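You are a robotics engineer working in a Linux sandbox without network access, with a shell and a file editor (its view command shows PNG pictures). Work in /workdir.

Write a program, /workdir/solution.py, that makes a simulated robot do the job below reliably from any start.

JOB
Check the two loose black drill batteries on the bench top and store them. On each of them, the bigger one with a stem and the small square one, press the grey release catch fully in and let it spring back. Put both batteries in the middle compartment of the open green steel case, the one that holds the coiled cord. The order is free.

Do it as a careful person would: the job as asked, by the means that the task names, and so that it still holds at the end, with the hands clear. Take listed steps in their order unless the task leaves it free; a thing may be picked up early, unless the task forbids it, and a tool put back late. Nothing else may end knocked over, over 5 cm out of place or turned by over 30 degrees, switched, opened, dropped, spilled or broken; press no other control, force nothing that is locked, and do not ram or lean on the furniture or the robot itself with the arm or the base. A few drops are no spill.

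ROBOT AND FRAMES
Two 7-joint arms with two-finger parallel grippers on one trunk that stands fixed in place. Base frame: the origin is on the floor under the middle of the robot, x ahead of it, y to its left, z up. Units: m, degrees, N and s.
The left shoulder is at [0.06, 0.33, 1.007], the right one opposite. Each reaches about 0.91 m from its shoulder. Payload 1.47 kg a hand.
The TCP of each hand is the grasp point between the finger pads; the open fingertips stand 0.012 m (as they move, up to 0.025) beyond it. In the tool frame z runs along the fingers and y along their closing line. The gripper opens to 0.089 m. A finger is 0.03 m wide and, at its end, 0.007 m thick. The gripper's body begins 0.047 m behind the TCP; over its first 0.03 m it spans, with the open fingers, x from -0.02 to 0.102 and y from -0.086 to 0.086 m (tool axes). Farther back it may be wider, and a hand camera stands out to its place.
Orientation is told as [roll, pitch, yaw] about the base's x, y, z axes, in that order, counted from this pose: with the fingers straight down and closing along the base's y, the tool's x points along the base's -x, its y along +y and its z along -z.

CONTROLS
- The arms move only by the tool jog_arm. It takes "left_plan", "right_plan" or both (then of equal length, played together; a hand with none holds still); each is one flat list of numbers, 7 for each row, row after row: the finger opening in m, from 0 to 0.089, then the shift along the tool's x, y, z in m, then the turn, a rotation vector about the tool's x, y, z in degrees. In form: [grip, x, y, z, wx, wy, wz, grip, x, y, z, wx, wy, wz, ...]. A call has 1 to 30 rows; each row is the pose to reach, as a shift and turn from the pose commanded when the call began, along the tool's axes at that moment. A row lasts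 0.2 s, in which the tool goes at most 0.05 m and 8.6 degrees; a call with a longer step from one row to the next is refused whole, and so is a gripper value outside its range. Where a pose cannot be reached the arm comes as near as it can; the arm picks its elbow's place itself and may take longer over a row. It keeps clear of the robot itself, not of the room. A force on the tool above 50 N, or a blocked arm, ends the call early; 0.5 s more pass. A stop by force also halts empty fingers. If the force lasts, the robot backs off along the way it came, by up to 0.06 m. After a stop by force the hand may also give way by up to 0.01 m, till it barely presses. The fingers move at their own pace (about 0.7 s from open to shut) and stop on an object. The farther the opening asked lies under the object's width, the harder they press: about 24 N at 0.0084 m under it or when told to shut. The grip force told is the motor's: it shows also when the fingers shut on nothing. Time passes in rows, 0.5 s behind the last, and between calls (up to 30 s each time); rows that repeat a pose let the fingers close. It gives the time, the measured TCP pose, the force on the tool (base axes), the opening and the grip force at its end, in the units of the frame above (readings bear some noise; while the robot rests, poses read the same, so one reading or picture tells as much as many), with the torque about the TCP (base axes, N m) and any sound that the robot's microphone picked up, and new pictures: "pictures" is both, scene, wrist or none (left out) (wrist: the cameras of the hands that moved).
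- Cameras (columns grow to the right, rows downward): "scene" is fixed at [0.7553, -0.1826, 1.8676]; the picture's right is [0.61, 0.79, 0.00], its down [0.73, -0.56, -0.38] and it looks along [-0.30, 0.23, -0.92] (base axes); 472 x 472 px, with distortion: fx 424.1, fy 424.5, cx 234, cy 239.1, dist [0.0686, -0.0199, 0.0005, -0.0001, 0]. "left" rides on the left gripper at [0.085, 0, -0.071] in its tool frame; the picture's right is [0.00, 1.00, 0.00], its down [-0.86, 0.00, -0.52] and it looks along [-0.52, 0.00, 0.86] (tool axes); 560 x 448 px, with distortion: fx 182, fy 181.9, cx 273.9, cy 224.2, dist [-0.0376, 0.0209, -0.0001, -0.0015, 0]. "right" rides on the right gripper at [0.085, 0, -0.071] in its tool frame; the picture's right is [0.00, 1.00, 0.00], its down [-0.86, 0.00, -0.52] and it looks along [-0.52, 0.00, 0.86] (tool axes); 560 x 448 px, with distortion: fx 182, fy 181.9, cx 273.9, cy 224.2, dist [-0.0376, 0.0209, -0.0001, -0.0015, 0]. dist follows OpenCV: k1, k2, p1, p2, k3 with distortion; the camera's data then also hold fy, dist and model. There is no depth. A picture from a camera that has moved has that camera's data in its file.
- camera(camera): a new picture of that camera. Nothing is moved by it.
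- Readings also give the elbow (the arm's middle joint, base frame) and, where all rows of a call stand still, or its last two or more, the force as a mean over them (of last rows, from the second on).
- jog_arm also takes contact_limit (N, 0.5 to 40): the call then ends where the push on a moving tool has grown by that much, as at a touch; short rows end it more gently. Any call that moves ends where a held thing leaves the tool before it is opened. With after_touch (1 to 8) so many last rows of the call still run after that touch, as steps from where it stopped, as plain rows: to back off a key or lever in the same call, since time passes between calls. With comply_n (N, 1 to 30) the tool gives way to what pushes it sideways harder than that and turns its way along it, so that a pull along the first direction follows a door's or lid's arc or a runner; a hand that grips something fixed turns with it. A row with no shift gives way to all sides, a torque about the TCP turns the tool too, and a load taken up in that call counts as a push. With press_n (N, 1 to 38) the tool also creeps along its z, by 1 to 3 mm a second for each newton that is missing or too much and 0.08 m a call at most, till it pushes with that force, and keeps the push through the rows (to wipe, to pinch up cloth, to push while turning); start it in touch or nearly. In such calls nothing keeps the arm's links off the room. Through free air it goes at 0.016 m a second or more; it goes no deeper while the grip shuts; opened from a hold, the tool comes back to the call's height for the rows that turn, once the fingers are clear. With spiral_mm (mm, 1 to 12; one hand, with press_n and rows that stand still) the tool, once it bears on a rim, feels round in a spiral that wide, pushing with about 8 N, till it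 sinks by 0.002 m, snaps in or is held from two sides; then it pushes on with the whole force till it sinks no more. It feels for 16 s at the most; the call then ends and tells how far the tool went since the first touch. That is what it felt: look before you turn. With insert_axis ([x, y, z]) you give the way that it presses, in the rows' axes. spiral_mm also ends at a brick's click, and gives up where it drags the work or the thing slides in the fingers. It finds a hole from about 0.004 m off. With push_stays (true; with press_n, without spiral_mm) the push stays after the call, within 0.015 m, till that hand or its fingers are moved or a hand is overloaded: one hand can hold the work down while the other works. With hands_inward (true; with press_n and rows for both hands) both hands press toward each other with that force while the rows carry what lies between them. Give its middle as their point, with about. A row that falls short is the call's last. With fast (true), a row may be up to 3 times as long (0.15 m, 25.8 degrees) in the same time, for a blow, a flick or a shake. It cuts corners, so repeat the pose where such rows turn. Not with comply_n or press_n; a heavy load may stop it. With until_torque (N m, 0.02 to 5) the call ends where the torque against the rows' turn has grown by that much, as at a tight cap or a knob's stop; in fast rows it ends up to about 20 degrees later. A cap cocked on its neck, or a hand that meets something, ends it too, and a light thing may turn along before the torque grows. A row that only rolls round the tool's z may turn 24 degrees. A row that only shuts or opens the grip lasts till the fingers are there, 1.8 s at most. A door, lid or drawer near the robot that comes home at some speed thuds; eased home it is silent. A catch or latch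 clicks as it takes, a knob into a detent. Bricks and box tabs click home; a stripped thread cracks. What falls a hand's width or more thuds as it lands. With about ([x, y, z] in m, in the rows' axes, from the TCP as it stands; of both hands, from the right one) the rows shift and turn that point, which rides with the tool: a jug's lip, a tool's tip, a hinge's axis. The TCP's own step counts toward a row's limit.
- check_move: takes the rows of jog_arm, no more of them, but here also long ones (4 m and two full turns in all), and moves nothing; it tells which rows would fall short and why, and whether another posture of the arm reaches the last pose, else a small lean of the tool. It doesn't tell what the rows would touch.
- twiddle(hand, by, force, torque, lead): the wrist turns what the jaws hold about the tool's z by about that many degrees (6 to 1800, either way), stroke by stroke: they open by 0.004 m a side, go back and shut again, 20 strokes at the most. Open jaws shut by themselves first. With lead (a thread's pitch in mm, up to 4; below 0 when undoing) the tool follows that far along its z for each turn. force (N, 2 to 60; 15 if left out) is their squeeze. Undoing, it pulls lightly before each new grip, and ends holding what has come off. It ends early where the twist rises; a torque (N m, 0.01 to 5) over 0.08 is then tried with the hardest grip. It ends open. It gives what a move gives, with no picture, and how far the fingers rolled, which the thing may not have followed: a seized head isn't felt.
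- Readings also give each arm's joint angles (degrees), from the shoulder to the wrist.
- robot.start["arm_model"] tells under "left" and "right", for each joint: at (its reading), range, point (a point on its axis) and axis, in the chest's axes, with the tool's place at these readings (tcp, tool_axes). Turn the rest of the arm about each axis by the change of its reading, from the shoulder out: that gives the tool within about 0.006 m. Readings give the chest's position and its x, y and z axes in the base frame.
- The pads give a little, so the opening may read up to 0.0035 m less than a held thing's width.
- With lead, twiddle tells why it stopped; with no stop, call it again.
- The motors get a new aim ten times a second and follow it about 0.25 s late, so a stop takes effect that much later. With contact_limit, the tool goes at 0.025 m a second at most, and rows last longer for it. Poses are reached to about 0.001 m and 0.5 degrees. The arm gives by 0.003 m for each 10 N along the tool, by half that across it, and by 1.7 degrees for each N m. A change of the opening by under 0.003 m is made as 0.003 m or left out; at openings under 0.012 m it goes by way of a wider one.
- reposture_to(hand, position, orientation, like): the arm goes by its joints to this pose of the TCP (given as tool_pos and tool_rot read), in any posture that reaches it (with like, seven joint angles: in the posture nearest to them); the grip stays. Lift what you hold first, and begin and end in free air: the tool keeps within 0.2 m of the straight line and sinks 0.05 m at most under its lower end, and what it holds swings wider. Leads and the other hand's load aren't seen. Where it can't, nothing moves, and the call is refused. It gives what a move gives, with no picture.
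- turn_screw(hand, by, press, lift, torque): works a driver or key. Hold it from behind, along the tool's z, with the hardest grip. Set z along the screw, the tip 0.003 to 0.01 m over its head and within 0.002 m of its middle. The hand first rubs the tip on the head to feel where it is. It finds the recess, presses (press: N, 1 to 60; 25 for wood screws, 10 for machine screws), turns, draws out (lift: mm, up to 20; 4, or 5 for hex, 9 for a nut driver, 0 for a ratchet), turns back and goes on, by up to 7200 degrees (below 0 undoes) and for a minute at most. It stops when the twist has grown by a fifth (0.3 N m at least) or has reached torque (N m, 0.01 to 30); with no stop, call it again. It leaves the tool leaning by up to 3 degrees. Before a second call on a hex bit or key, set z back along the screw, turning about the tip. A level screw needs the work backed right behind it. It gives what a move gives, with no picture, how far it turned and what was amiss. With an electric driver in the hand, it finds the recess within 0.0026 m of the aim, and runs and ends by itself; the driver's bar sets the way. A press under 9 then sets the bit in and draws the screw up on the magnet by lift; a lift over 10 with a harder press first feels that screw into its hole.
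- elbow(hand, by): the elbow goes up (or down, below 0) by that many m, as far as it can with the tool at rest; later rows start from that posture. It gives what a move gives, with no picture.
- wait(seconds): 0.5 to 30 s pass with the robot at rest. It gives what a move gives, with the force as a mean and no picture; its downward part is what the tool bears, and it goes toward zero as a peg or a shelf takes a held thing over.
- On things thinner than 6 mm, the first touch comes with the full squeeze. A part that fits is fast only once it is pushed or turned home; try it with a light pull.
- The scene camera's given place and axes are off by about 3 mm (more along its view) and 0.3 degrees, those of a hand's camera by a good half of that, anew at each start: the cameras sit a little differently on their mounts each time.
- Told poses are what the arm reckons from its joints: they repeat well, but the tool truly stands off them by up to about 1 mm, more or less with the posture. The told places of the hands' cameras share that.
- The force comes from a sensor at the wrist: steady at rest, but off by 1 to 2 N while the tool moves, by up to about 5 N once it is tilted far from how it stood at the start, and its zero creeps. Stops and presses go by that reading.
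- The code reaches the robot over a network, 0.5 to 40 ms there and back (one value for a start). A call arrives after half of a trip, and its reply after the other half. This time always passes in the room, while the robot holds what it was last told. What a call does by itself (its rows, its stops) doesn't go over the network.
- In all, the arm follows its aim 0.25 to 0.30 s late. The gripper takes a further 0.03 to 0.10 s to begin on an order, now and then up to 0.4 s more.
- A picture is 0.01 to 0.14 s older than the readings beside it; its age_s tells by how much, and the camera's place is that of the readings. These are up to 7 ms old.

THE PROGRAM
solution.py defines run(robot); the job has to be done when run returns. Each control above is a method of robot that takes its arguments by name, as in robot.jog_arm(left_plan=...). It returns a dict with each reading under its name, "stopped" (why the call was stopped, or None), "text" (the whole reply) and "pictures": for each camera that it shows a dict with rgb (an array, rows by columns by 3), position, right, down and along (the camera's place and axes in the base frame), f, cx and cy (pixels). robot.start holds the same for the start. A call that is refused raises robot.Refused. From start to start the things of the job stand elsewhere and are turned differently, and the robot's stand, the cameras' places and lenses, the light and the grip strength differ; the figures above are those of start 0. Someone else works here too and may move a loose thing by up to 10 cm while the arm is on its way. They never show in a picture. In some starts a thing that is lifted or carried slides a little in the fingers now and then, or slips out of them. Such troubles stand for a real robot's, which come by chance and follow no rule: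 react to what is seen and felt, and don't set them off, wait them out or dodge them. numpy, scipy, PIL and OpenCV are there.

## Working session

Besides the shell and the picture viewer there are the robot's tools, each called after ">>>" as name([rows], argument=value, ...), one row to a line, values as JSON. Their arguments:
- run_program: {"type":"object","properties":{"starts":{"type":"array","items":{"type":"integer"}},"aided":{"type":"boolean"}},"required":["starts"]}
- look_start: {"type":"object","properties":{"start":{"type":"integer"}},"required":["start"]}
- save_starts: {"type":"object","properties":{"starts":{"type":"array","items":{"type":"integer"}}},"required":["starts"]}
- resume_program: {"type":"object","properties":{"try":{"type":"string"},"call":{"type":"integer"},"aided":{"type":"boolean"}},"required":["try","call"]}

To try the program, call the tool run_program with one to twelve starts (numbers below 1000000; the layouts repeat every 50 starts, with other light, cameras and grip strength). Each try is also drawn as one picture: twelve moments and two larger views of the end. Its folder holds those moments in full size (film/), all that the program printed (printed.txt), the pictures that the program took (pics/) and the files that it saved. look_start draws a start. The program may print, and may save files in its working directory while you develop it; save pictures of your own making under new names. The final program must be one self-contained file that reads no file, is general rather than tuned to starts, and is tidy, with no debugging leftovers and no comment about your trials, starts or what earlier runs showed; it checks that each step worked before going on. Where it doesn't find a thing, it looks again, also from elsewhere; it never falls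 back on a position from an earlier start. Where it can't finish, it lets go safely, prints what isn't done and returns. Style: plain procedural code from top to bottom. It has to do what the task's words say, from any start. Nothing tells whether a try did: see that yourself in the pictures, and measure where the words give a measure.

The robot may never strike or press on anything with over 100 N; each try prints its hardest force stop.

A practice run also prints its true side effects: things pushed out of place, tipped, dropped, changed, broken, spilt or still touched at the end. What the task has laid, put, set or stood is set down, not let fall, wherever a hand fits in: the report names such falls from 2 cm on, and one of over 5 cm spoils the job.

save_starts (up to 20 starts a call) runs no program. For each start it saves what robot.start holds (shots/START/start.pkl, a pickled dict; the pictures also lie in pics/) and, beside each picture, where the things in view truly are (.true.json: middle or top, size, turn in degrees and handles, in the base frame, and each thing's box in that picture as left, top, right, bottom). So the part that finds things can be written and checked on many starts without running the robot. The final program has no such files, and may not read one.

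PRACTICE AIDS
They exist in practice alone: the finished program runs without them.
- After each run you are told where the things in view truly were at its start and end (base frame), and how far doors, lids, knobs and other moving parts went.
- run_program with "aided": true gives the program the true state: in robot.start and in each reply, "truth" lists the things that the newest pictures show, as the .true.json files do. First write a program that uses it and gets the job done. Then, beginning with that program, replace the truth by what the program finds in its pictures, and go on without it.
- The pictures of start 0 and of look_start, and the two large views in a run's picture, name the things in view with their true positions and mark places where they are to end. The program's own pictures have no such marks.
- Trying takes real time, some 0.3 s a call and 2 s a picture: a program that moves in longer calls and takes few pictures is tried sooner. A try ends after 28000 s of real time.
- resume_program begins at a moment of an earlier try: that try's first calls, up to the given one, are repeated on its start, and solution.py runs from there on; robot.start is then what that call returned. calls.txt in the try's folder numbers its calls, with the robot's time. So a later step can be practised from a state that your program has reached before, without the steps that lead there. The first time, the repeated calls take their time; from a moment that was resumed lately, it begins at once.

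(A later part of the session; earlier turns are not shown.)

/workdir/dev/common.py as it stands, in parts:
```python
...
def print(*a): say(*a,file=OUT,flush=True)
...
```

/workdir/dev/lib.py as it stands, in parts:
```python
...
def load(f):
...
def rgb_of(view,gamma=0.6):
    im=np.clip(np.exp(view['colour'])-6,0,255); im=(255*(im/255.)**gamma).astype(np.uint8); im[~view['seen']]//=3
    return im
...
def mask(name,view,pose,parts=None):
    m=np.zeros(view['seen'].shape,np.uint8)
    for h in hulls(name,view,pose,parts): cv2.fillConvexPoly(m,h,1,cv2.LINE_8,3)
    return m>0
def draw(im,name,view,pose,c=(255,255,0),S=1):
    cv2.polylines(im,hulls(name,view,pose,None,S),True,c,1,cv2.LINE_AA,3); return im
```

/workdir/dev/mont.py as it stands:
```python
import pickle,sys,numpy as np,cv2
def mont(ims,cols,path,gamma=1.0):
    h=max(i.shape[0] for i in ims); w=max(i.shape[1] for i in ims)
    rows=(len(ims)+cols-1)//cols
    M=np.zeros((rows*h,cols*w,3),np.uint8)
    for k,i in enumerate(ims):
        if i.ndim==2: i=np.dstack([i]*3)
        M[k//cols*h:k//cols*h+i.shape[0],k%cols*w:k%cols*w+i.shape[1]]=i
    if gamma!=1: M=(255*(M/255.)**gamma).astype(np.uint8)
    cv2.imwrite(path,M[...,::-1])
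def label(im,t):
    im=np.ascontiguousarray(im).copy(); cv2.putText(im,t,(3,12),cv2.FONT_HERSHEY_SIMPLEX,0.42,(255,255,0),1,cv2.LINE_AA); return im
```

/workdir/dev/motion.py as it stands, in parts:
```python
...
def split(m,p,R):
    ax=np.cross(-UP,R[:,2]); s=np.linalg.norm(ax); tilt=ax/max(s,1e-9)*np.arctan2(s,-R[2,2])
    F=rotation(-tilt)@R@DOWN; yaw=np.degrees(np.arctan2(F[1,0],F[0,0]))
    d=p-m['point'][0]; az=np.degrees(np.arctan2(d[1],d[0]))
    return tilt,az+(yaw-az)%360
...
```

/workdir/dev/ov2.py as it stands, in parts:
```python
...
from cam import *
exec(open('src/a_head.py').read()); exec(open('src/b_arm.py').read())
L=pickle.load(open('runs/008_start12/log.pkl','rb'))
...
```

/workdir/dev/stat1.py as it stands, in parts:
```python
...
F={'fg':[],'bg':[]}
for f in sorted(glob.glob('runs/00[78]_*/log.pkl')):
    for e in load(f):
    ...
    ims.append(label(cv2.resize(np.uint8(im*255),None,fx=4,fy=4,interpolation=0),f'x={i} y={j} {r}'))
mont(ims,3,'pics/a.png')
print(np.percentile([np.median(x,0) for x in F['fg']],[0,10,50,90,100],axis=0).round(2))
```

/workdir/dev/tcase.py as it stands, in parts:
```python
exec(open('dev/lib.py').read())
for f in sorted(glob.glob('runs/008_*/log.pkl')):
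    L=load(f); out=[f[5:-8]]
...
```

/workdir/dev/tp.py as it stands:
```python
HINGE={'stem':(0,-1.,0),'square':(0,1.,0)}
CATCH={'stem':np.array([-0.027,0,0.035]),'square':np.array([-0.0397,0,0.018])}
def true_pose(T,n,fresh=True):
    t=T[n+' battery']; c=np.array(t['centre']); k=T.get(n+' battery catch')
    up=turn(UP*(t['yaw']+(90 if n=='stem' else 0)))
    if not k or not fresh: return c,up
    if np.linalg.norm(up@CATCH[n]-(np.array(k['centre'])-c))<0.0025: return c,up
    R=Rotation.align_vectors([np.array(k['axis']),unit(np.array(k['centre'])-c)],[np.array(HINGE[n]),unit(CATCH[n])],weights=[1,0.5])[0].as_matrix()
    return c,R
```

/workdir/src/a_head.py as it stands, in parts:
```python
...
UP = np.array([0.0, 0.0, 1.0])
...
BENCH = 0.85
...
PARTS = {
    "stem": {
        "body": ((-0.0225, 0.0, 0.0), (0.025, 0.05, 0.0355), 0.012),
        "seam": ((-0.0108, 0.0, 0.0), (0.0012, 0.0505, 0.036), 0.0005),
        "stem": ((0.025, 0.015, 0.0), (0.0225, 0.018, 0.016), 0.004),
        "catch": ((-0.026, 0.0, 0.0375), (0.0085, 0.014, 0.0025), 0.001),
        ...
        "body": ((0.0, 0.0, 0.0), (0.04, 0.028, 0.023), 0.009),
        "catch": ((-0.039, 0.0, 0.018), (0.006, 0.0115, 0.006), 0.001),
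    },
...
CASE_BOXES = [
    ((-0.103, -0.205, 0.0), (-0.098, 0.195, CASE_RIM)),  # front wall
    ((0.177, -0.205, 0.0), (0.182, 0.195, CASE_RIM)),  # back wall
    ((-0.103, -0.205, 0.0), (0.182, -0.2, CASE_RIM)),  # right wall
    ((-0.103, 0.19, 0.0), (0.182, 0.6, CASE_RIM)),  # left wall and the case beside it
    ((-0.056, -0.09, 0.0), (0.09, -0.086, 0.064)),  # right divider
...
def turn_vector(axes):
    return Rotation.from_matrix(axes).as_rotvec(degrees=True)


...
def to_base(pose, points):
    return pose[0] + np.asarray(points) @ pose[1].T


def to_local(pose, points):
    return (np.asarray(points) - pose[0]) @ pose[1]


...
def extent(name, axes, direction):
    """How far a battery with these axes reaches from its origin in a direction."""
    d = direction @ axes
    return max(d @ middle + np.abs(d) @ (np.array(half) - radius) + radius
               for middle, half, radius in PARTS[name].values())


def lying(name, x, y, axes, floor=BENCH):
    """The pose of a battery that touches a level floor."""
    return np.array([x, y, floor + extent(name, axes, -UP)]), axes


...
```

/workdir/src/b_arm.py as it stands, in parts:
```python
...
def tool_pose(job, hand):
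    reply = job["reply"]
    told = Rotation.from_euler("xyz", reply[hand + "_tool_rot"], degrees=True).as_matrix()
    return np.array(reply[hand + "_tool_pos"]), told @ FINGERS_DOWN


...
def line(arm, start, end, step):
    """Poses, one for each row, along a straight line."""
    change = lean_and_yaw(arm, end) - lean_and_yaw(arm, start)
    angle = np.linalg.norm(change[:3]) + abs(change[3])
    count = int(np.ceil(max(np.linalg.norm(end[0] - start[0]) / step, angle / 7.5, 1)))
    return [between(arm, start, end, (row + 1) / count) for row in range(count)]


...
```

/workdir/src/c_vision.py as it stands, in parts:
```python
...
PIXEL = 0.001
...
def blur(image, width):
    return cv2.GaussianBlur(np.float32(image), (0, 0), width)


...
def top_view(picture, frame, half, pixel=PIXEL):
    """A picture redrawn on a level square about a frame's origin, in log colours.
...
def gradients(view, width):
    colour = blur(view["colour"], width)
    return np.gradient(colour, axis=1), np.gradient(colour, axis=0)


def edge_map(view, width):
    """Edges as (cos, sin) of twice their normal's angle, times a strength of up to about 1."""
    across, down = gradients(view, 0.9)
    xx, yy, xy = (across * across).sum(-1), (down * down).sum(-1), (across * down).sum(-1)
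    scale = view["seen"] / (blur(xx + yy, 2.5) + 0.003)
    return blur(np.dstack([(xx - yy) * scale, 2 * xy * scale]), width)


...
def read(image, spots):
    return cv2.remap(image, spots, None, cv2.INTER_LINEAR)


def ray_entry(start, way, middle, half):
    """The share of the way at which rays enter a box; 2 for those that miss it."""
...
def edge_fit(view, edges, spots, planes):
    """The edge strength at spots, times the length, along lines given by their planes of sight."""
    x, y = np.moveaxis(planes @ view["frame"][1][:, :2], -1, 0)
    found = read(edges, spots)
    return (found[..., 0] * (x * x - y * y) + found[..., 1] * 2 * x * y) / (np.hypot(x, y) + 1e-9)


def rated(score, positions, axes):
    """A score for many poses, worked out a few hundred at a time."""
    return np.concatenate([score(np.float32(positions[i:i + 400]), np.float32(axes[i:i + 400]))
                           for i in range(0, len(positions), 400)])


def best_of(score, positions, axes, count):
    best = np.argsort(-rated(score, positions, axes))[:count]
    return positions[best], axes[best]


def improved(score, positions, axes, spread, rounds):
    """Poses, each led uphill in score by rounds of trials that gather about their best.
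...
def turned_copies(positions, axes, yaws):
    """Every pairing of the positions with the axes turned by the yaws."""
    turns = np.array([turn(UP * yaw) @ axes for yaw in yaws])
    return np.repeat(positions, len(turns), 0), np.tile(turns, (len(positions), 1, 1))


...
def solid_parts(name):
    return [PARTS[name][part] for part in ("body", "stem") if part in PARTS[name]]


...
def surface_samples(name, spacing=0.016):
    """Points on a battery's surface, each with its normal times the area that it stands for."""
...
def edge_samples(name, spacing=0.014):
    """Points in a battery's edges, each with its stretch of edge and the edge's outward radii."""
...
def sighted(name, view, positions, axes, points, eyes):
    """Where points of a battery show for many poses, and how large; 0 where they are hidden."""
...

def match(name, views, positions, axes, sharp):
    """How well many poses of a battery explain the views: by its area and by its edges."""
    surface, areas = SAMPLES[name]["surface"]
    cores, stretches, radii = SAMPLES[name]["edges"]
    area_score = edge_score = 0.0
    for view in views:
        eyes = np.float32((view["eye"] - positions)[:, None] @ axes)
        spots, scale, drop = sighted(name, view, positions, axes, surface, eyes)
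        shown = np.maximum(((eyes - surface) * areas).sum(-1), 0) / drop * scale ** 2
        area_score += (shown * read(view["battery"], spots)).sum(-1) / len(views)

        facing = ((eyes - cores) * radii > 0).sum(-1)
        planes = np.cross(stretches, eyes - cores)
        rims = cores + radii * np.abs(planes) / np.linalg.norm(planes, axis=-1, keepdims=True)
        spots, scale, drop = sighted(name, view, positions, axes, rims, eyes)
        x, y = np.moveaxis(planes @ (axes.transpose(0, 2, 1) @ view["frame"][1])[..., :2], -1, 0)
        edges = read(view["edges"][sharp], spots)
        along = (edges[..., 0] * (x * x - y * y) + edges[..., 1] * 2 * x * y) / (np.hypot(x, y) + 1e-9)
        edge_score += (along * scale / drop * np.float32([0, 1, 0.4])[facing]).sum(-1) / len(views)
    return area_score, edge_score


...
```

```bash
cd /workdir && python3 - <<'EOF'
s=open('src/c_vision.py').read()
a=s.index("def match(name"); 
s=s[:a]+'''def battery_score(name, views, width):
    """A function that tells how well poses of a battery explain the views, up to about 1.

    It adds the evidence within the battery's outline to the strength of its edges.
    """
    surface, areas = surface_samples(name)
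    cores, stretches, radii = edge_samples(name)
    usual_area = np.abs(areas).sum() / 4
    usual_length = np.abs(stretches).sum() / 3
    maps = [(blur(view["evidence"], 1 + width), edge_map(view, width)) for view in views]

    def score(positions, axes):
        total = 0.0
        for view, (evidence, edges) in zip(views, maps):
            eyes = np.float32((view["eye"] - positions)[:, None] @ axes)
            spots, scale, drop = sighted(name, view, positions, axes, surface, eyes)
            shown = np.maximum(((eyes - surface) * areas).sum(-1), 0) * scale ** 2 / drop
            total += AREA_WEIGHT * (shown * read(evidence, spots)).sum(-1) / usual_area

            faces_shown = ((eyes - cores) * radii > 0).sum(-1)
            planes = np.cross(stretches, eyes - cores)
            rims = cores + radii * np.abs(planes) / np.linalg.norm(planes, axis=-1, keepdims=True)
            spots, scale, drop = sighted(name, view, positions, axes, rims, eyes)
            fits = edge_fit(view, edges, spots, planes @ axes.swapaxes(1, 2)) * scale / drop
            total += EDGE_WEIGHT * (fits * np.float32([0, 1, CREASE])[faces_shown]).sum(-1) / usual_length
        return total / len(views)
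    return score


def cover_heights(job, name, view):
    """For each pixel, the height under which the case or the other battery hides things."""
    boxes = [(job["case"], np.add(low, high) / 2, np.subtract(high, low) / 2)
             for low, high in CASE_BOXES]
    if job["poses"].get(other(name)):
        boxes += [(job["poses"][other(name)], middle, np.subtract(half, 0.3 * radius))
                  for middle, half, radius in solid_parts(other(name))]
    eye, way = view["eye"], view["points"] - view["eye"]
    way = np.float32(way * (BENCH - 0.02 - eye[2]) / way[..., 2:])
    share = 1.0
    for pose, middle, half in boxes:
        share = np.minimum(share, ray_entry(to_local(pose, eye), way @ pose[1], middle, half))
    return np.float32(eye[2] + share * way[..., 2] - 0.004)


def bench_evidence(view):
    """From -1 to 1 for each pixel: how much it looks like a battery and unlike the brown bench."""
    red, green, blue = np.moveaxis(blur(view["colour"], 0.001 / view["pixel"]), -1, 0)
    light = (red + green + blue) / 3
    traits = np.dstack([red - green + 0.12 * light, 2 * green - red - blue, light])
    seen = traits[view["seen"] & (view["cover"] < BENCH)]
    if len(seen) < 100:
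        return np.zeros_like(light)
    bench = np.median(seen[np.abs(seen[:, 0] - np.percentile(seen[:, 0], 70)) < 0.07], axis=0)
    browner, greener, lighter = np.moveaxis(traits - bench, -1, 0)
    evidence = np.minimum((-0.11 - browner) / 0.05, (0.15 - greener) / 0.05)
    return np.clip(evidence, -1, np.clip((0.9 - lighter) / 0.4, 0, 1)) * view["seen"]


def bench_view(job, name, picture, middle, half, pixel=PIXEL):
    view = top_view(picture, (middle, np.eye(3)), half, pixel)
    view["cover"] = cover_heights(job, name, view)
    view["evidence"] = bench_evidence(view)
    return view


def fit_flat(name, views, spots, axes, yaws):
    """The best pose for a battery that lies on the bench near one of the spots, and its score."""
    spots = np.c_[spots[:, :2], np.full(len(spots), lying(name, 0, 0, axes)[0][2])]
    rough, fine = battery_score(name, views, 2.5), battery_score(name, views, 0.6)
    poses = best_of(rough, *turned_copies(spots, axes, yaws), 10)
    poses = improved(rough, *poses, (0.004, 0.004, 0, 0, 0, 6), 4)
    poses = improved(fine, *poses, (0.0015, 0.0015, 0, 0, 0, 2), 7)
    positions, axes = best_of(fine, *poses, 1)
    return (positions[0], axes[0]), rated(fine, positions, axes)[0]


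def likely_spots(views, spacing, least=0.3):
    """Points, so far apart, at which the views together show something like a battery."""
    stride = round(spacing / views[0]["pixel"])
    evidence = sum(view["evidence"] for view in views) / np.maximum(sum(view["seen"] for view in views), 1)
    solid = blur(evidence, 0.012 / views[0]["pixel"])[::stride, ::stride]
    return views[0]["points"][::stride, ::stride][solid >= min(least, solid.max())]


def other(name):
    return "stem" if name == "square" else "square"


AREA_WEIGHT, EDGE_WEIGHT, CREASE = 0.5, 0.5, 0.4
'''
open('src/c_vision.py','w').write(s)
EOF
cat > dev/tbench.py <<'EOF'
exec(open('dev/lib.py').read())
R={}; bad=[]
for f in sorted(glob.glob('runs/00[78]_*/log.pkl')):
    for e in load(f):
        if not e['tag'].startswith(('look','pre ')): continue
        n='stem' if ('stem' in e['tag'] or 'press' in e['tag']) else 'square'; p=e['poses'][n]
        if abs(p[0][2]-0.85-extent(n,p[1],-UP))>0.003 or p[1][2,2]<0.99: continue
        job=dict(case=e['case'],poses=e['poses']); t=time.time()
        v=bench_view(job,n,e['pic'],p[0]+[0.01,-0.01,0],0.13)
        q,s=fit_flat(n,[v],likely_spots([v],0.008),np.eye(3),range(0,360,15))
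        d=to_local(p,q[0])*1000; y=turn_vector(q[1]@p[1].T)[2]; 
        R.setdefault((n,e['tag'].split()[0]+e['tag'].split()[1][:2]),[]).append([d[0],d[1],y,s,time.time()-t])
        if np.abs(d).max()>4.5 or abs(y)>4 : bad.append(label(np.hstack([draw(draw(rgb_of(v),n,v,p,(0,255,0)),n,v,q),np.uint8(127+127*v['evidence'])[...,None].repeat(3,2)]),f"{e['run']} {e['tag']} {d[:2].round(0)} {y:.0f} {s:.2f}"))
for k,r in R.items():
    r=np.array(r); print(k,len(r),'med',np.median(r,0).round(2),'mad',(1.48*np.median(np.abs(r-np.median(r,0)),0)).round(2),'min s',r[:,3].min().round(2))
print(len(bad))
if bad: mont(bad[:15],3,'pics/a.png')
EOF
python3 dev/tbench.py
```

```text
('square', 'looksq') 36 med [-0.47  0.58  0.23  1.28  0.14] mad [1.82 1.37 0.88 0.1  0.02] min s 1.13
('square', 'presq') 6 med [-1.94  1.51 -0.22  1.46  0.15] mad [2.14 1.67 0.66 0.18 0.01] min s 1.07
('stem', 'lookst') 37 med [-0.14  0.96  0.6   0.95  0.25] mad [1.5  1.63 0.9  0.09 0.02] min s 0.79
('stem', 'prepr') 8 med [-2.11  1.4  -0.34  0.85  0.26] mad [2.29 2.1  1.12 0.13 0.  ] min s 0.69
('stem', 'pregr') 37 med [-2.05  0.76 -0.06  1.04  0.26] mad [2.1  1.84 0.52 0.05 0.03] min s 0.82
('square', 'pregr') 31 med [-0.42  1.22  0.3   1.49  0.14] mad [2.26 1.3  1.06 0.13 0.02] min s 1.19
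8
```

View /workdir/pics/a.png

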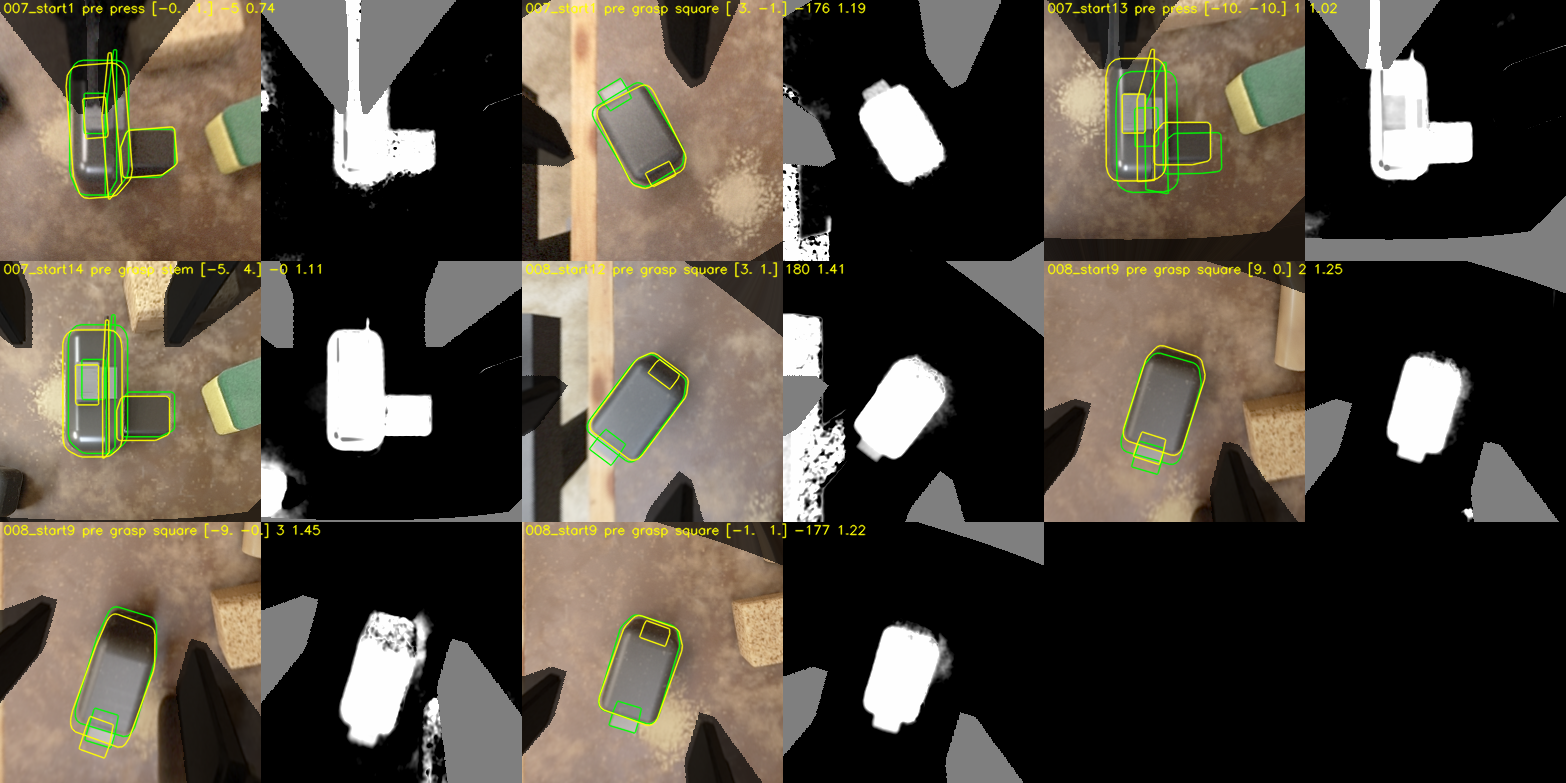

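```bash
cd /workdir && python3 - <<'EOF'
s=open('src/c_vision.py').read()
s=s.replace('''def edge_map(view, width):''','''def camera_offset(picture, tool, opening):
    """How far a hand camera sits off its told place along the closing line.

    The two fingers mirror each other about the tool's true middle.
    """
    frame = to_base(tool, (0.013, 0, -0.012)), tool[1][:, [1, 2, 0]]
    view = top_view(picture, frame, 0.075, 0.00025)
    local = to_local(frame, view["points"])
    outer_sides = (np.abs(np.abs(local[..., 0]) - opening / 2 - 0.014) < 0.011) & (np.abs(local[..., 1]) < 0.028)
    slope = np.tanh(gradients(view, 1.5)[0].mean(-1) / 0.05) * outer_sides
    shifts = np.arange(-56, 57)
    mirrored = [-(slope * np.roll(slope[:, ::-1], shift, 1)).sum() for shift in shifts]
    return -shifts[np.argmax(mirrored)] * view["pixel"] / 2


def edge_map(view, width):''')
open('src/c_vision.py','w').write(s)
EOF
cat > dev/tcal.py <<'EOF'
exec(open('dev/lib.py').read())
for f in sorted(glob.glob('runs/00[78]_*/log.pkl')):
    O=[];D=[];G={}
    for e in load(f):
        h=e['hand']
        if h!='right': continue
        tool=tool_pose(e,h); w=e['reply'][h+'_width']
        if e['tag'] in('rest','survey') or e['tag'].startswith(('look','pre ')): G.setdefault(e['tag'][:3],[]).append(round(1000*camera_offset(e['pic'],tool,w),1))
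        if not e['tag'].startswith(('look','pre g','pre s')): continue
        n='stem' if ('stem' in e['tag'] or 'press' in e['tag']) else 'square'; p=e['poses'][n]
        if abs(p[0][2]-0.85-extent(n,p[1],-UP))>0.003 or p[1][2,2]<0.99: continue
        job=dict(case=e['case'],poses=e['poses'])
        v=bench_view(job,n,e['pic'],p[0],0.1)
        q,s=fit_flat(n,[v],p[0][None],p[1],range(-4,5,1))
        D.append((q[0]-p[0])@tool[1]*1000)
    print(f[5:-8],'err x,y',np.median(D,0)[:2].round(1),np.std(D,0)[:2].round(1),{k:list(map(float,v)) for k,v in G.items()})
EOF
python3 dev/tcal.py
```

```text
007_start1 err x,y [-1.7  0.9] [1.7 1.3] {'sur': [-2.6], 'loo': [-2.5, -2.3, -2.3, -2.4], 'pre': [-2.5, -1.4, -1.6, -1.9]}
007_start13 err x,y [ 2.4 -2.4] [0.8 0.1] {'sur': [1.8], 'loo': [1.9, 1.8, 1.5], 'pre': [1.5, 1.0, 1.4, 1.1, 1.2]}
007_start14 err x,y [ 1.4 -2.6] [1.2 1.4] {'sur': [0.1], 'loo': [0.5, 0.6, 0.4], 'pre': [0.8, 1.2, 1.4]}
007_start2 err x,y [-0.1 -1.4] [1.4 1.7] {'sur': [0.9], 'loo': [0.9, 1.0, 0.9], 'pre': [1.5, 0.9, 0.4]}
007_start5 err x,y [1.8 0.5] [1.  1.4] {'sur': [-0.5], 'loo': [-0.2, -0.2, -0.6], 'pre': [-0.1, 0.0, 0.0]}
007_start8 err x,y [ 0.7 -0.5] [0.5 0.5] {'sur': [0.5], 'loo': [0.1, 0.2, 0.5], 'pre': [-0.4, -0.5, -0.6]}
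008_start10 err x,y [ 0.8 -1.9] [1.  0.5] {'res': [1.8], 'sur': [1.4], 'loo': [1.5, 1.6, 1.6, 1.8], 'pre': [1.5, 1.2, 1.2, 1.5]}
008_start11 err x,y [-1.  -0.9] [1.  1.1] {'res': [0.9], 'sur': [0.8], 'loo': [0.9, 1.0, 0.9, 0.8], 'pre': [1.1, 1.1, 1.0, 1.2]}
008_start12 err x,y [ 0.4 -1.4] [0.9 1.3] {'res': [1.9], 'sur': [1.8], 'loo': [2.3, 2.0, 2.4, 1.8], 'pre': [2.9, 1.9, 2.8, 1.6]}
008_start14 err x,y [ 0.6 -2.3] [1.2 0.8] {'res': [0.2], 'sur': [0.4], 'loo': [0.2, 0.6, 0.4, 0.6], 'pre': [1.1, 0.5, 1.0, 0.6]}
008_start16 err x,y [-1.3  0.6] [0.8 0.8] {'res': [-1.2], 'sur': [-1.5], 'loo': [-1.2, -1.4, -1.2, -1.2], 'pre': [-1.1, -1.2, -1.5, -1.2]}
008_start17 err x,y [-0.9 -1.4] [0.9 1.4] {'res': [0.2], 'sur': [0.4], 'loo': [0.2, 0.6, 0.2, 0.9], 'pre': [0.8, 0.9, 0.6, 0.5, 1.0, 0.8]}
008_start18 err x,y [ 1.6 -0.9] [0.8 1. ] {'res': [0.4], 'sur': [0.4], 'loo': [0.1, 0.1, 0.4, 0.0], 'pre': [0.0, -2.8, 0.2, -0.1, 0.0]}
008_start19 err x,y [ 0.5 -1.4] [1.3 0.7] {'res': [-0.5], 'sur': [0.0], 'loo': [0.0, 0.0, -0.4, 0.0], 'pre': [0.5, 0.0, 0.4, 0.1]}
008_start20 err x,y [2.3 0.1] [0.8 1.5] {'res': [-0.4], 'sur': [-0.1], 'loo': [-0.2, -0.5, -0.4, -0.5], 'pre': [-1.0, -0.6, -1.1, -0.2]}
008_start6 err x,y [-0.  -1.7] [0.8 0.6] {'res': [1.5], 'sur': [1.4], 'loo': [1.6, 1.6, 1.5, 2.0], 'pre': [2.0, 2.8, 2.0, 2.1]}
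008_start7 err x,y [-1.2  0.7] [1.5 1.2] {'res': [-1.5], 'sur': [-1.4], 'loo': [-1.6, -1.2, -1.8, -1.1], 'pre': [-2.3, -2.4, -2.3, -1.9, -2.5, -1.5]}
008_start9 err x,y [-0.7 -1.8] [2.9 0.6] {'res': [0.6], 'sur': [0.6], 'loo': [0.8, 0.8, 0.5, 0.6], 'pre': [0.0, 1.1, 0.8, 0.9, -0.1, 0.8]}
```

```bash
cd /workdir && cat > dev/tdim.py <<'EOF'
exec(open('dev/lib.py').read())
import copy
PARTS['stem']['tongue']=((-0.0115,0,0.0345),(0.0075,0.0115,0.0015),0.0005)
D={'stem':[],'square':[]}
for f in sorted(glob.glob('runs/008_*/log.pkl')):
    for e in load(f):
        if not e['tag'].startswith(('look','pre g','bench')): continue
        n='stem' if 'stem' in e['tag'] else 'square'; p=e['poses'][n]
        if abs(p[0][2]-0.85-extent(n,p[1],-UP))>0.003 or p[1][2,2]<0.99: continue
        v=bench_view(dict(case=e['case'],poses=e['poses']),n,e['pic'],p[0],0.09)
        D[n].append([v,p])
_em=edge_map
def edge_map(v,w):
    if ('em',w) not in v: v['em',w]=_em(v,w)
    return v['em',w]
def refit(n):
    for d in D[n]:
        sc=battery_score(n,[d[0]],0.6); P,A=improved(sc,d[1][0][None],d[1][1][None],(0.002,0.002,0.001,0,0,1.5),8); d[1]=(P[0],A[0])
def total(n):
    global AREA_WEIGHT
    a=AREA_WEIGHT; AREA_WEIGHT=0
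    r=np.mean([battery_score(n,[v],0.6)(p[0][None],p[1][None])[0] for v,p in D[n]])*np.abs(edge_samples(n)[1]).sum(); AREA_WEIGHT=a; return r
_s,_e=surface_samples,edge_samples; cache={}
def surface_samples(n): 
    k=('s',str(PARTS[n])); cache.setdefault(k,None); cache[k]=cache[k] or _s(n); return cache[k]
def edge_samples(n): 
    k=('e',str(PARTS[n])); cache.setdefault(k,None); cache[k]=cache[k] or _e(n); return cache[k]
for n in D:
    refit(n); print(n,len(D[n]))
    for part,(m,h,r) in list(PARTS[n].items()):
        out=[]
        for ax in range(3):
            for side in (-1,1):
                res=[]; ds=np.arange(-3,3.1,1)*0.001
                for d in ds:
                    m2=np.array(m,float);h2=np.array(h,float); h2[ax]+=d/2; m2[ax]+=side*d/2
                    PARTS[n][part]=(tuple(m2),tuple(h2),r); res.append(total(n) if h2[ax]>r else 0)
                out.append(f"{'xyz'[ax]}{'-+'[side>0]} {1000*(m[ax]+side*h[ax]):.1f}>{1000*(m[ax]+side*(h[ax]+ds[np.argmax(res)])):.1f}({1000*(max(res)-res[3]):.0f})")
        rs=r*np.array([.5,.75,1,1.15,1.3,1.5]); res=[]
        for r2 in rs: PARTS[n][part]=(m,h,r2); res.append(total(n))
        PARTS[n][part]=(m,h,r); print(' ',part,*out,'r',(rs*1000).round(1),(1000*np.array(res)).round(0))
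EOF
time python3 dev/tdim.py
```

```text
stem 75
  body x- -47.5>-45.5(122) x+ 2.5>2.5(0) y- -50.0>-50.0(0) y+ 50.0>49.0(3) z- -35.5>-34.5(0) z+ 35.5>33.5(17) r [ 6.   9.  12.  13.8 15.6 18. ] [ 997. 1054. 1147. 1137. 1115. 1098.]
  seam x- -12.0>-12.0(0) x+ -9.6>-10.6(7) y- -50.5>-52.5(7) y+ 50.5>53.5(17) z- -36.0>-39.0(0) z+ 36.0>37.0(2) r [0.2 0.4 0.5 0.6 0.7 0.8] [1152. 1149. 1147. 1145. 1143. 1141.]
  stem x- 2.5>5.5(8) x+ 47.5>47.5(0) y- -3.0>-3.0(0) y+ 33.0>33.0(0) z- -16.0>-16.0(0) z+ 16.0>16.0(0) r [2.  3.  4.  4.6 5.2 6. ] [1136. 1148. 1147. 1134. 1115. 1082.]
  catch x- -34.5>-35.5(23) x+ -17.5>-18.5(21) y- -14.0>-15.0(1) y+ 14.0>14.0(0) z- 35.0>37.0(11) z+ 40.0>42.0(10) r [0.5 0.8 1.  1.2 1.3 1.5] [1155. 1152. 1147. 1144. 1141. 1136.]
  tongue x- -19.0>-19.0(0) x+ -4.0>-4.0(0) y- -11.5>-13.5(25) y+ 11.5>12.5(3) z- 33.0>34.0(1) z+ 36.0>36.0(0) r [0.2 0.4 0.5 0.6 0.7 0.8] [1153. 1150. 1147. 1145. 1143. 1141.]
square 70
  body x- -40.0>-40.0(0) x+ 40.0>40.0(0) y- -28.0>-28.0(0) y+ 28.0>28.0(0) z- -23.0>-23.0(0) z+ 23.0>23.0(0) r [ 4.5  6.7  9.  10.3 11.7 13.5] [468. 565. 599. 558. 517. 442.]
  catch x- -45.0>-45.0(0) x+ -33.0>-33.0(0) y- -11.5>-11.5(0) y+ 11.5>12.5(3) z- 12.0>15.0(2) z+ 24.0>24.0(0) r [0.5 0.8 1.  1.2 1.3 1.5] [608. 604. 599. 596. 593. 589.]
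real	0m14.898s
user	0m14.736s
sys	0m0.356s
```

```bash
cd /workdir && python3 - <<'EOF'
s=open('src/a_head.py').read()
a=s.index('        "body": ((-0.0225'); b=s.index('    },\n    "square"')
s=s[:a]+'''        "body": ((-0.0225, 0.0, 0.0), (0.025, 0.05, 0.0355), 0.013),
        "stem": ((0.025, 0.015, 0.0), (0.0225, 0.018, 0.016), 0.0035),
        "seam": ((-0.0113, 0.0, 0.0), (0.001, 0.051, 0.036), 0.0003),
        "catch": ((-0.027, 0.0, 0.038), (0.0085, 0.0145, 0.0025), 0.0005),
        "tongue": ((-0.0115, 0.0, 0.0345), (0.0075, 0.0128, 0.0015), 0.0003),
'''+s[b:]
s=s.replace('(0.006, 0.0115, 0.006), 0.001)','(0.006, 0.012, 0.006), 0.0005)')
open('src/a_head.py','w').write(s)
s=open('src/c_vision.py').read()
s=s.replace('''    maps = [(blur(view["evidence"], 1 + width), edge_map(view, width)) for view in views]
''','''    middle, half, _ = PARTS[name]["catch"]
    catch = np.float32(middle + np.multiply(half, [(-0.4, side, 1.02) for side in (-0.6, 0, 0.6)]))
    maps = [(blur(view["evidence"], 1 + width), edge_map(view, width), blur(pale_map(view), width))
            for view in views]
''').replace("(evidence, edges) in zip","(evidence, edges, pale) in zip").replace('''            faces_shown =''','''            spots, scale, drop = sighted(name, view, positions, axes, catch, eyes)
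            total += CATCH_WEIGHT * ((scale > 0) * read(pale, spots)).mean(-1)

            faces_shown =''').replace('''def battery_score(''','''def pale_map(view):
    """From -1 to 1 for each pixel: whether it stands out from a battery as its grey catch does."""
    light, weight = view["colour"].mean(-1), np.maximum(view["evidence"], 0.001)
    width = 0.012 / view["pixel"]
    paler = light - blur(light * weight, width) / blur(weight, width)
    return np.clip(np.minimum((paler - 0.1) / 0.2, 1 + 2 * view["evidence"]), -1, 1) * view["seen"]


def battery_score(''').replace("AREA_WEIGHT, EDGE_WEIGHT, CREASE = 0.5, 0.5, 0.4","AREA_WEIGHT, EDGE_WEIGHT, CREASE, CATCH_WEIGHT = 0.5, 0.5, 0.4, 0.05")
open('src/c_vision.py','w').write(s)
EOF
cat > dev/tflip.py <<'EOF'
exec(open('dev/lib.py').read())
M={0:[],0.05:[]}
for f in sorted(glob.glob('runs/00[78]_*/log.pkl')):
    for e in load(f):
        if not e['tag'].startswith(('look sq','pre grasp sq','pre sq','bench sq')): continue
        n='square'; p=e['poses'][n]
        if abs(p[0][2]-0.85-extent(n,p[1],-UP))>0.003 or p[1][2,2]<0.99: continue
        v=bench_view(dict(case=e['case'],poses=e['poses']),n,e['pic'],p[0],0.1)
        for CATCH_WEIGHT in M:
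            s=[fit_flat(n,[v],p[0][None],p[1],[y])[1] for y in (0,180)]
            M[CATCH_WEIGHT].append((round(s[0]-s[1],3),e['run'],e['tag']))
for k in M: print(k,sorted(M[k])[:4],np.median([m[0] for m in M[k]]))
EOF
python3 dev/tflip.py | sed 's/np.float..//g'
```

```text
0 [((-0.022), '008_start12', 'pre grasp square'), ((-0.013), '007_start1', 'pre grasp square'), ((-0.009), '008_start12', 'pre grasp square'), ((0.003), '008_start9', 'pre grasp square')] 0.226
0.05 [((-0.003), '008_start11', 'bench square 1'), ((0.038), '008_start12', 'pre grasp square'), ((0.07), '008_start12', 'pre grasp square'), ((0.086), '007_start1', 'pre grasp square')] 0.3225
```

```bash
cd /workdir && cat > dev/fallen.py <<'EOF'
exec(open('dev/lib.py').read())
def fallen_sets(pattern='runs/008_*/log.pkl'):
    out=[]
    for f in sorted(glob.glob(pattern)):
        L=load(f); refs=[e for e in L if e['tag'].startswith('ref ')]
        for i,e in enumerate(L):
            if e['tag'].startswith('fallen') and e['tag'].endswith(' 0'):
                es=L[i:i+4]; n=e['tag'].split()[1]
                out.append(dict(run=e['run'],name=n,es=es,refs=refs,poses=es[-1]['poses'],case=e['case'],sure={m:any(x['sure'][m] for x in es) for m in PARTS}))
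    return out
EOF
cat > dev/tlog.py <<'EOF'
exec(open('dev/fallen.py').read())
S=fallen_sets(); ims=[]
for s in S:
    e=s['es'][2 if to_local(s['case'],s['poses'][s['name']][0])[1]<-0.08 else 0]; n=s['name']; p=s['poses'][n]
    v=top_view(e['pic'],(p[0],np.eye(3)),0.09,0.0007)
    ims.append(label(draw(rgb_of(v),n,v,p,(255,255,0) if s['sure'][n] else (255,0,0)),f"{s['run'][4:]} {n} tilt {e['truth'][n+' battery']['tilt']}"))
mont(ims,6,'pics/a.png')
EOF
python3 dev/tlog.py
```

```text
(no output)
```

View /workdir/pics/a.png

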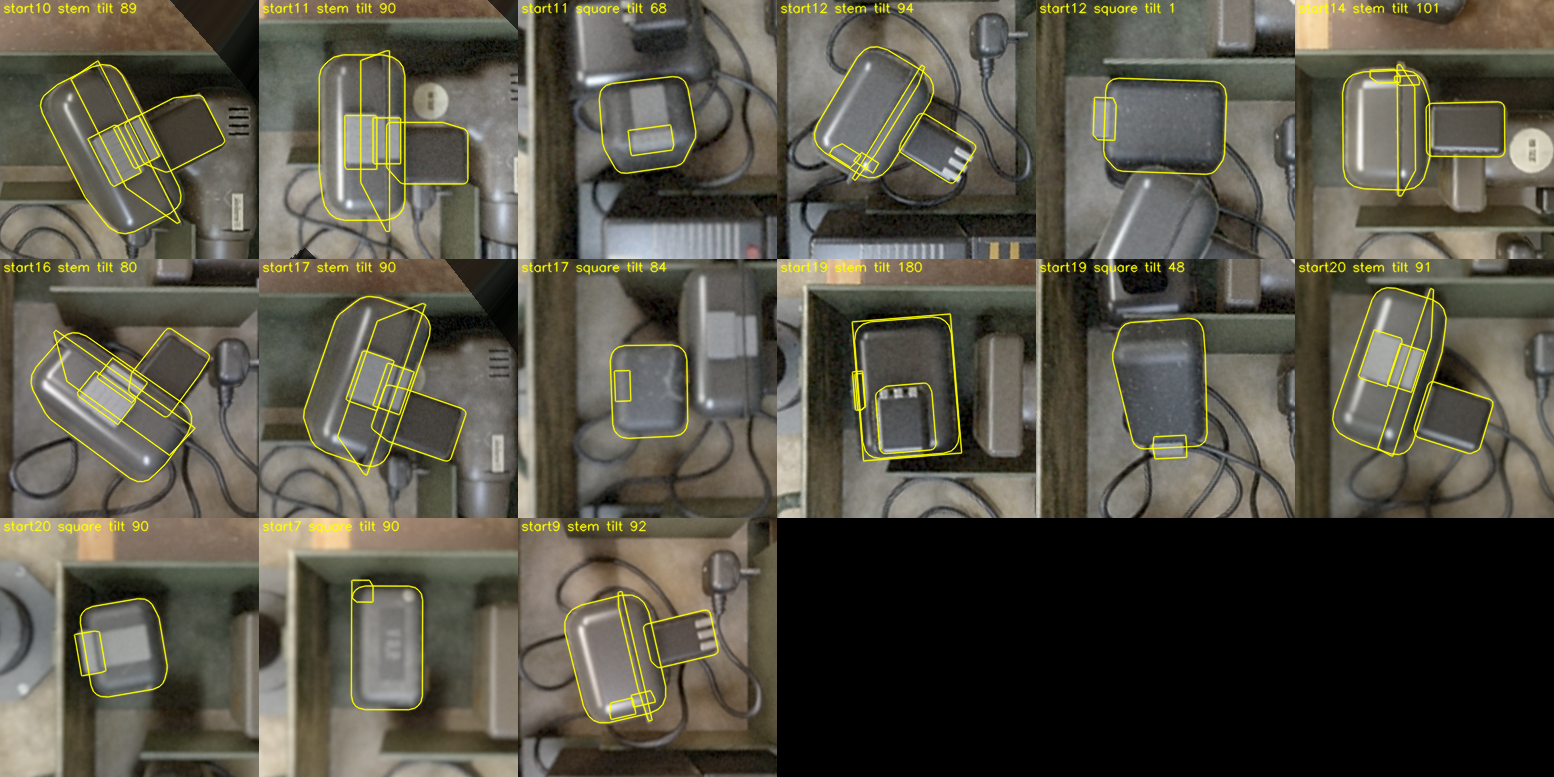

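```bash
cd /workdir && python3 - <<'EOF'
s=open('src/a_head.py').read()
s=s.replace('''(0.006, 0.012, 0.006), 0.0005),
''','''(0.006, 0.012, 0.006), 0.0005),
        "tongue": ((-0.0395, 0.0, -0.001), (0.001, 0.0105, 0.013), 0.0003),
''')
open('src/a_head.py','w').write(s)
EOF
cat > dev/tlog.py <<'EOF'
exec(open('dev/fallen.py').read())
from scipy.optimize import minimize
S=fallen_sets()
def feats(v,r):
    seen=v['seen']&r['seen']
    gain=np.median((v['colour']-r['colour'])[seen],0)
    d=blur(v['colour']-r['colour']-gain,1.8); R,G,B=np.moveaxis(d,-1,0); l=d.mean(-1)
    gv=np.stack(gradients(v,1.3),-1).mean(2); gr=np.stack(gradients(r,1.3),-1).mean(2)
    vv,rr,vr=[blur((a*b).sum(-1),2.5) for a,b in((gv,gv),(gr,gr),(gv,gr))]
    C=blur(v['colour'],1.8); cr,cg,cb=np.moveaxis(C,-1,0)
    Rr=blur(r['colour'],1.8); rr_,rg_,rb_=np.moveaxis(Rr,-1,0)
    t=np.tanh
    F={'bluer':t((B-R)/0.12),'lessgreen':t((R+B-2*G)/0.12),'lighter':t(np.maximum(l,0)/0.3),'darker':t(np.maximum(-l,0)/0.3),'verydark':t(np.maximum(-l-0.5,0)/0.5),
       'kept':vr/(0.5*(vv+rr)+0.0006),'lost':(rr-vr)/(vv+rr+0.0006),'new':(vv-vr)/(vv+rr+0.0006),'chroma':t(np.hypot(B-R,R+B-2*G)/0.12),
       'curgreen':t((2*cg-cr-cb-np.median((2*cg-cr-cb)[seen]))/0.12),'curwarm':t((cr-cb-np.median((cr-cb)[seen]))/0.2),'curlight':t((C.mean(-1)-np.median(C.mean(-1)[seen]))/0.7),'one':np.ones_like(l)}
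    return F,seen
X=[];Y=[];V=[]
for s in S:
    for e,r in zip(s['es'],s['refs']):
        fr=lambda e:(to_base(e['case'],(0,-0.06,0.05)),e['case'][1])
        v=top_view(e['pic'],fr(e),0.17); rv=top_view(r['pic'],fr(r),0.17); F,seen=feats(v,rv)
        m=np.zeros(seen.shape,bool)
        for n in PARTS:
            if to_local(s['case'],s['poses'][n][0])[1]>-0.21:
                v['cover']=cover_heights(dict(case=e['case'],poses={}),n,v); m|=mask(n,v,s['poses'][n],['body','stem'])
                seen&=~(mask(n,v,s['poses'][n])&(v['cover']>s['poses'][n][0][2]+0.015))
        loc=to_local(e['case'],v['points']); seen&=(loc[...,1]>-0.2)&(loc[...,0]>-0.11)
        m8=np.uint8(m); fg=(cv2.erode(m8,np.ones((5,5)))>0)&seen; near=(cv2.dilate(m8,np.ones((51,51)))>0); bg=(cv2.dilate(m8,np.ones((5,5)))==0)&seen
        A=np.dstack(list(F.values())); V.append((v,A,s))
        for sel,y,st in((fg,1,10),(bg&near,0,14),(bg&~near,0,150)): X.append(A[sel][::st]); Y+=[y]*len(X[-1])
X=np.vstack(X).astype(float);Y=np.array(Y); K=list(F)
def fit(cols):
    Z=X[:,[K.index(c) for c in cols]]
    def f(w):
        z=Z@w; return np.mean(np.logaddexp(0,z)-Y*z), Z.T@(1/(1+np.exp(-z))-Y)/len(Y)
    r=minimize(f,np.zeros(len(cols)),jac=True); return r.x,r.fun,np.mean((Z@r.x>0)==Y)
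print(Y.mean())
cols=['one']
while len(cols)<len(K):
    c=min((c for c in K if c not in cols),key=lambda c:fit(cols+[c])[1]); cols.append(c); w,l,a=fit(cols); print(c,round(l,3),round(a,3),w.round(1) if len(cols) in(5,6,7,8) else '')
    if len(cols)==7: W=(list(cols),w)
ims=[]
for i in range(1,len(V),5):
    v,A,s=V[i]; z=A[...,[K.index(c) for c in W[0]]]@W[1]
    ims+=[rgb_of(v)[10:300,40:300],np.uint8(127+127*np.tanh(z/2))[10:300,40:300]]
mont(ims,6,'pics/a.png')
EOF
python3 dev/tlog.py
```

```text
0.42877272202903804
kept 0.404 0.83 
curwarm 0.337 0.855 
chroma 0.282 0.88 
curgreen 0.266 0.887 [-2.2 -4.  -1.5  3.6 -1.3]
verydark 0.255 0.898 [-2.6 -3.8 -1.9  3.5 -1.4  1.6]
lighter 0.249 0.9 [-2.6 -3.6 -1.8  3.1 -1.3  1.9  1.5]
lost 0.244 0.903 [-3.2 -3.  -1.9  3.2 -1.2  2.1  1.4  1.3]
curlight 0.24 0.903 
darker 0.237 0.904 
new 0.236 0.904 
lessgreen 0.235 0.905 
bluer 0.235 0.906 
```

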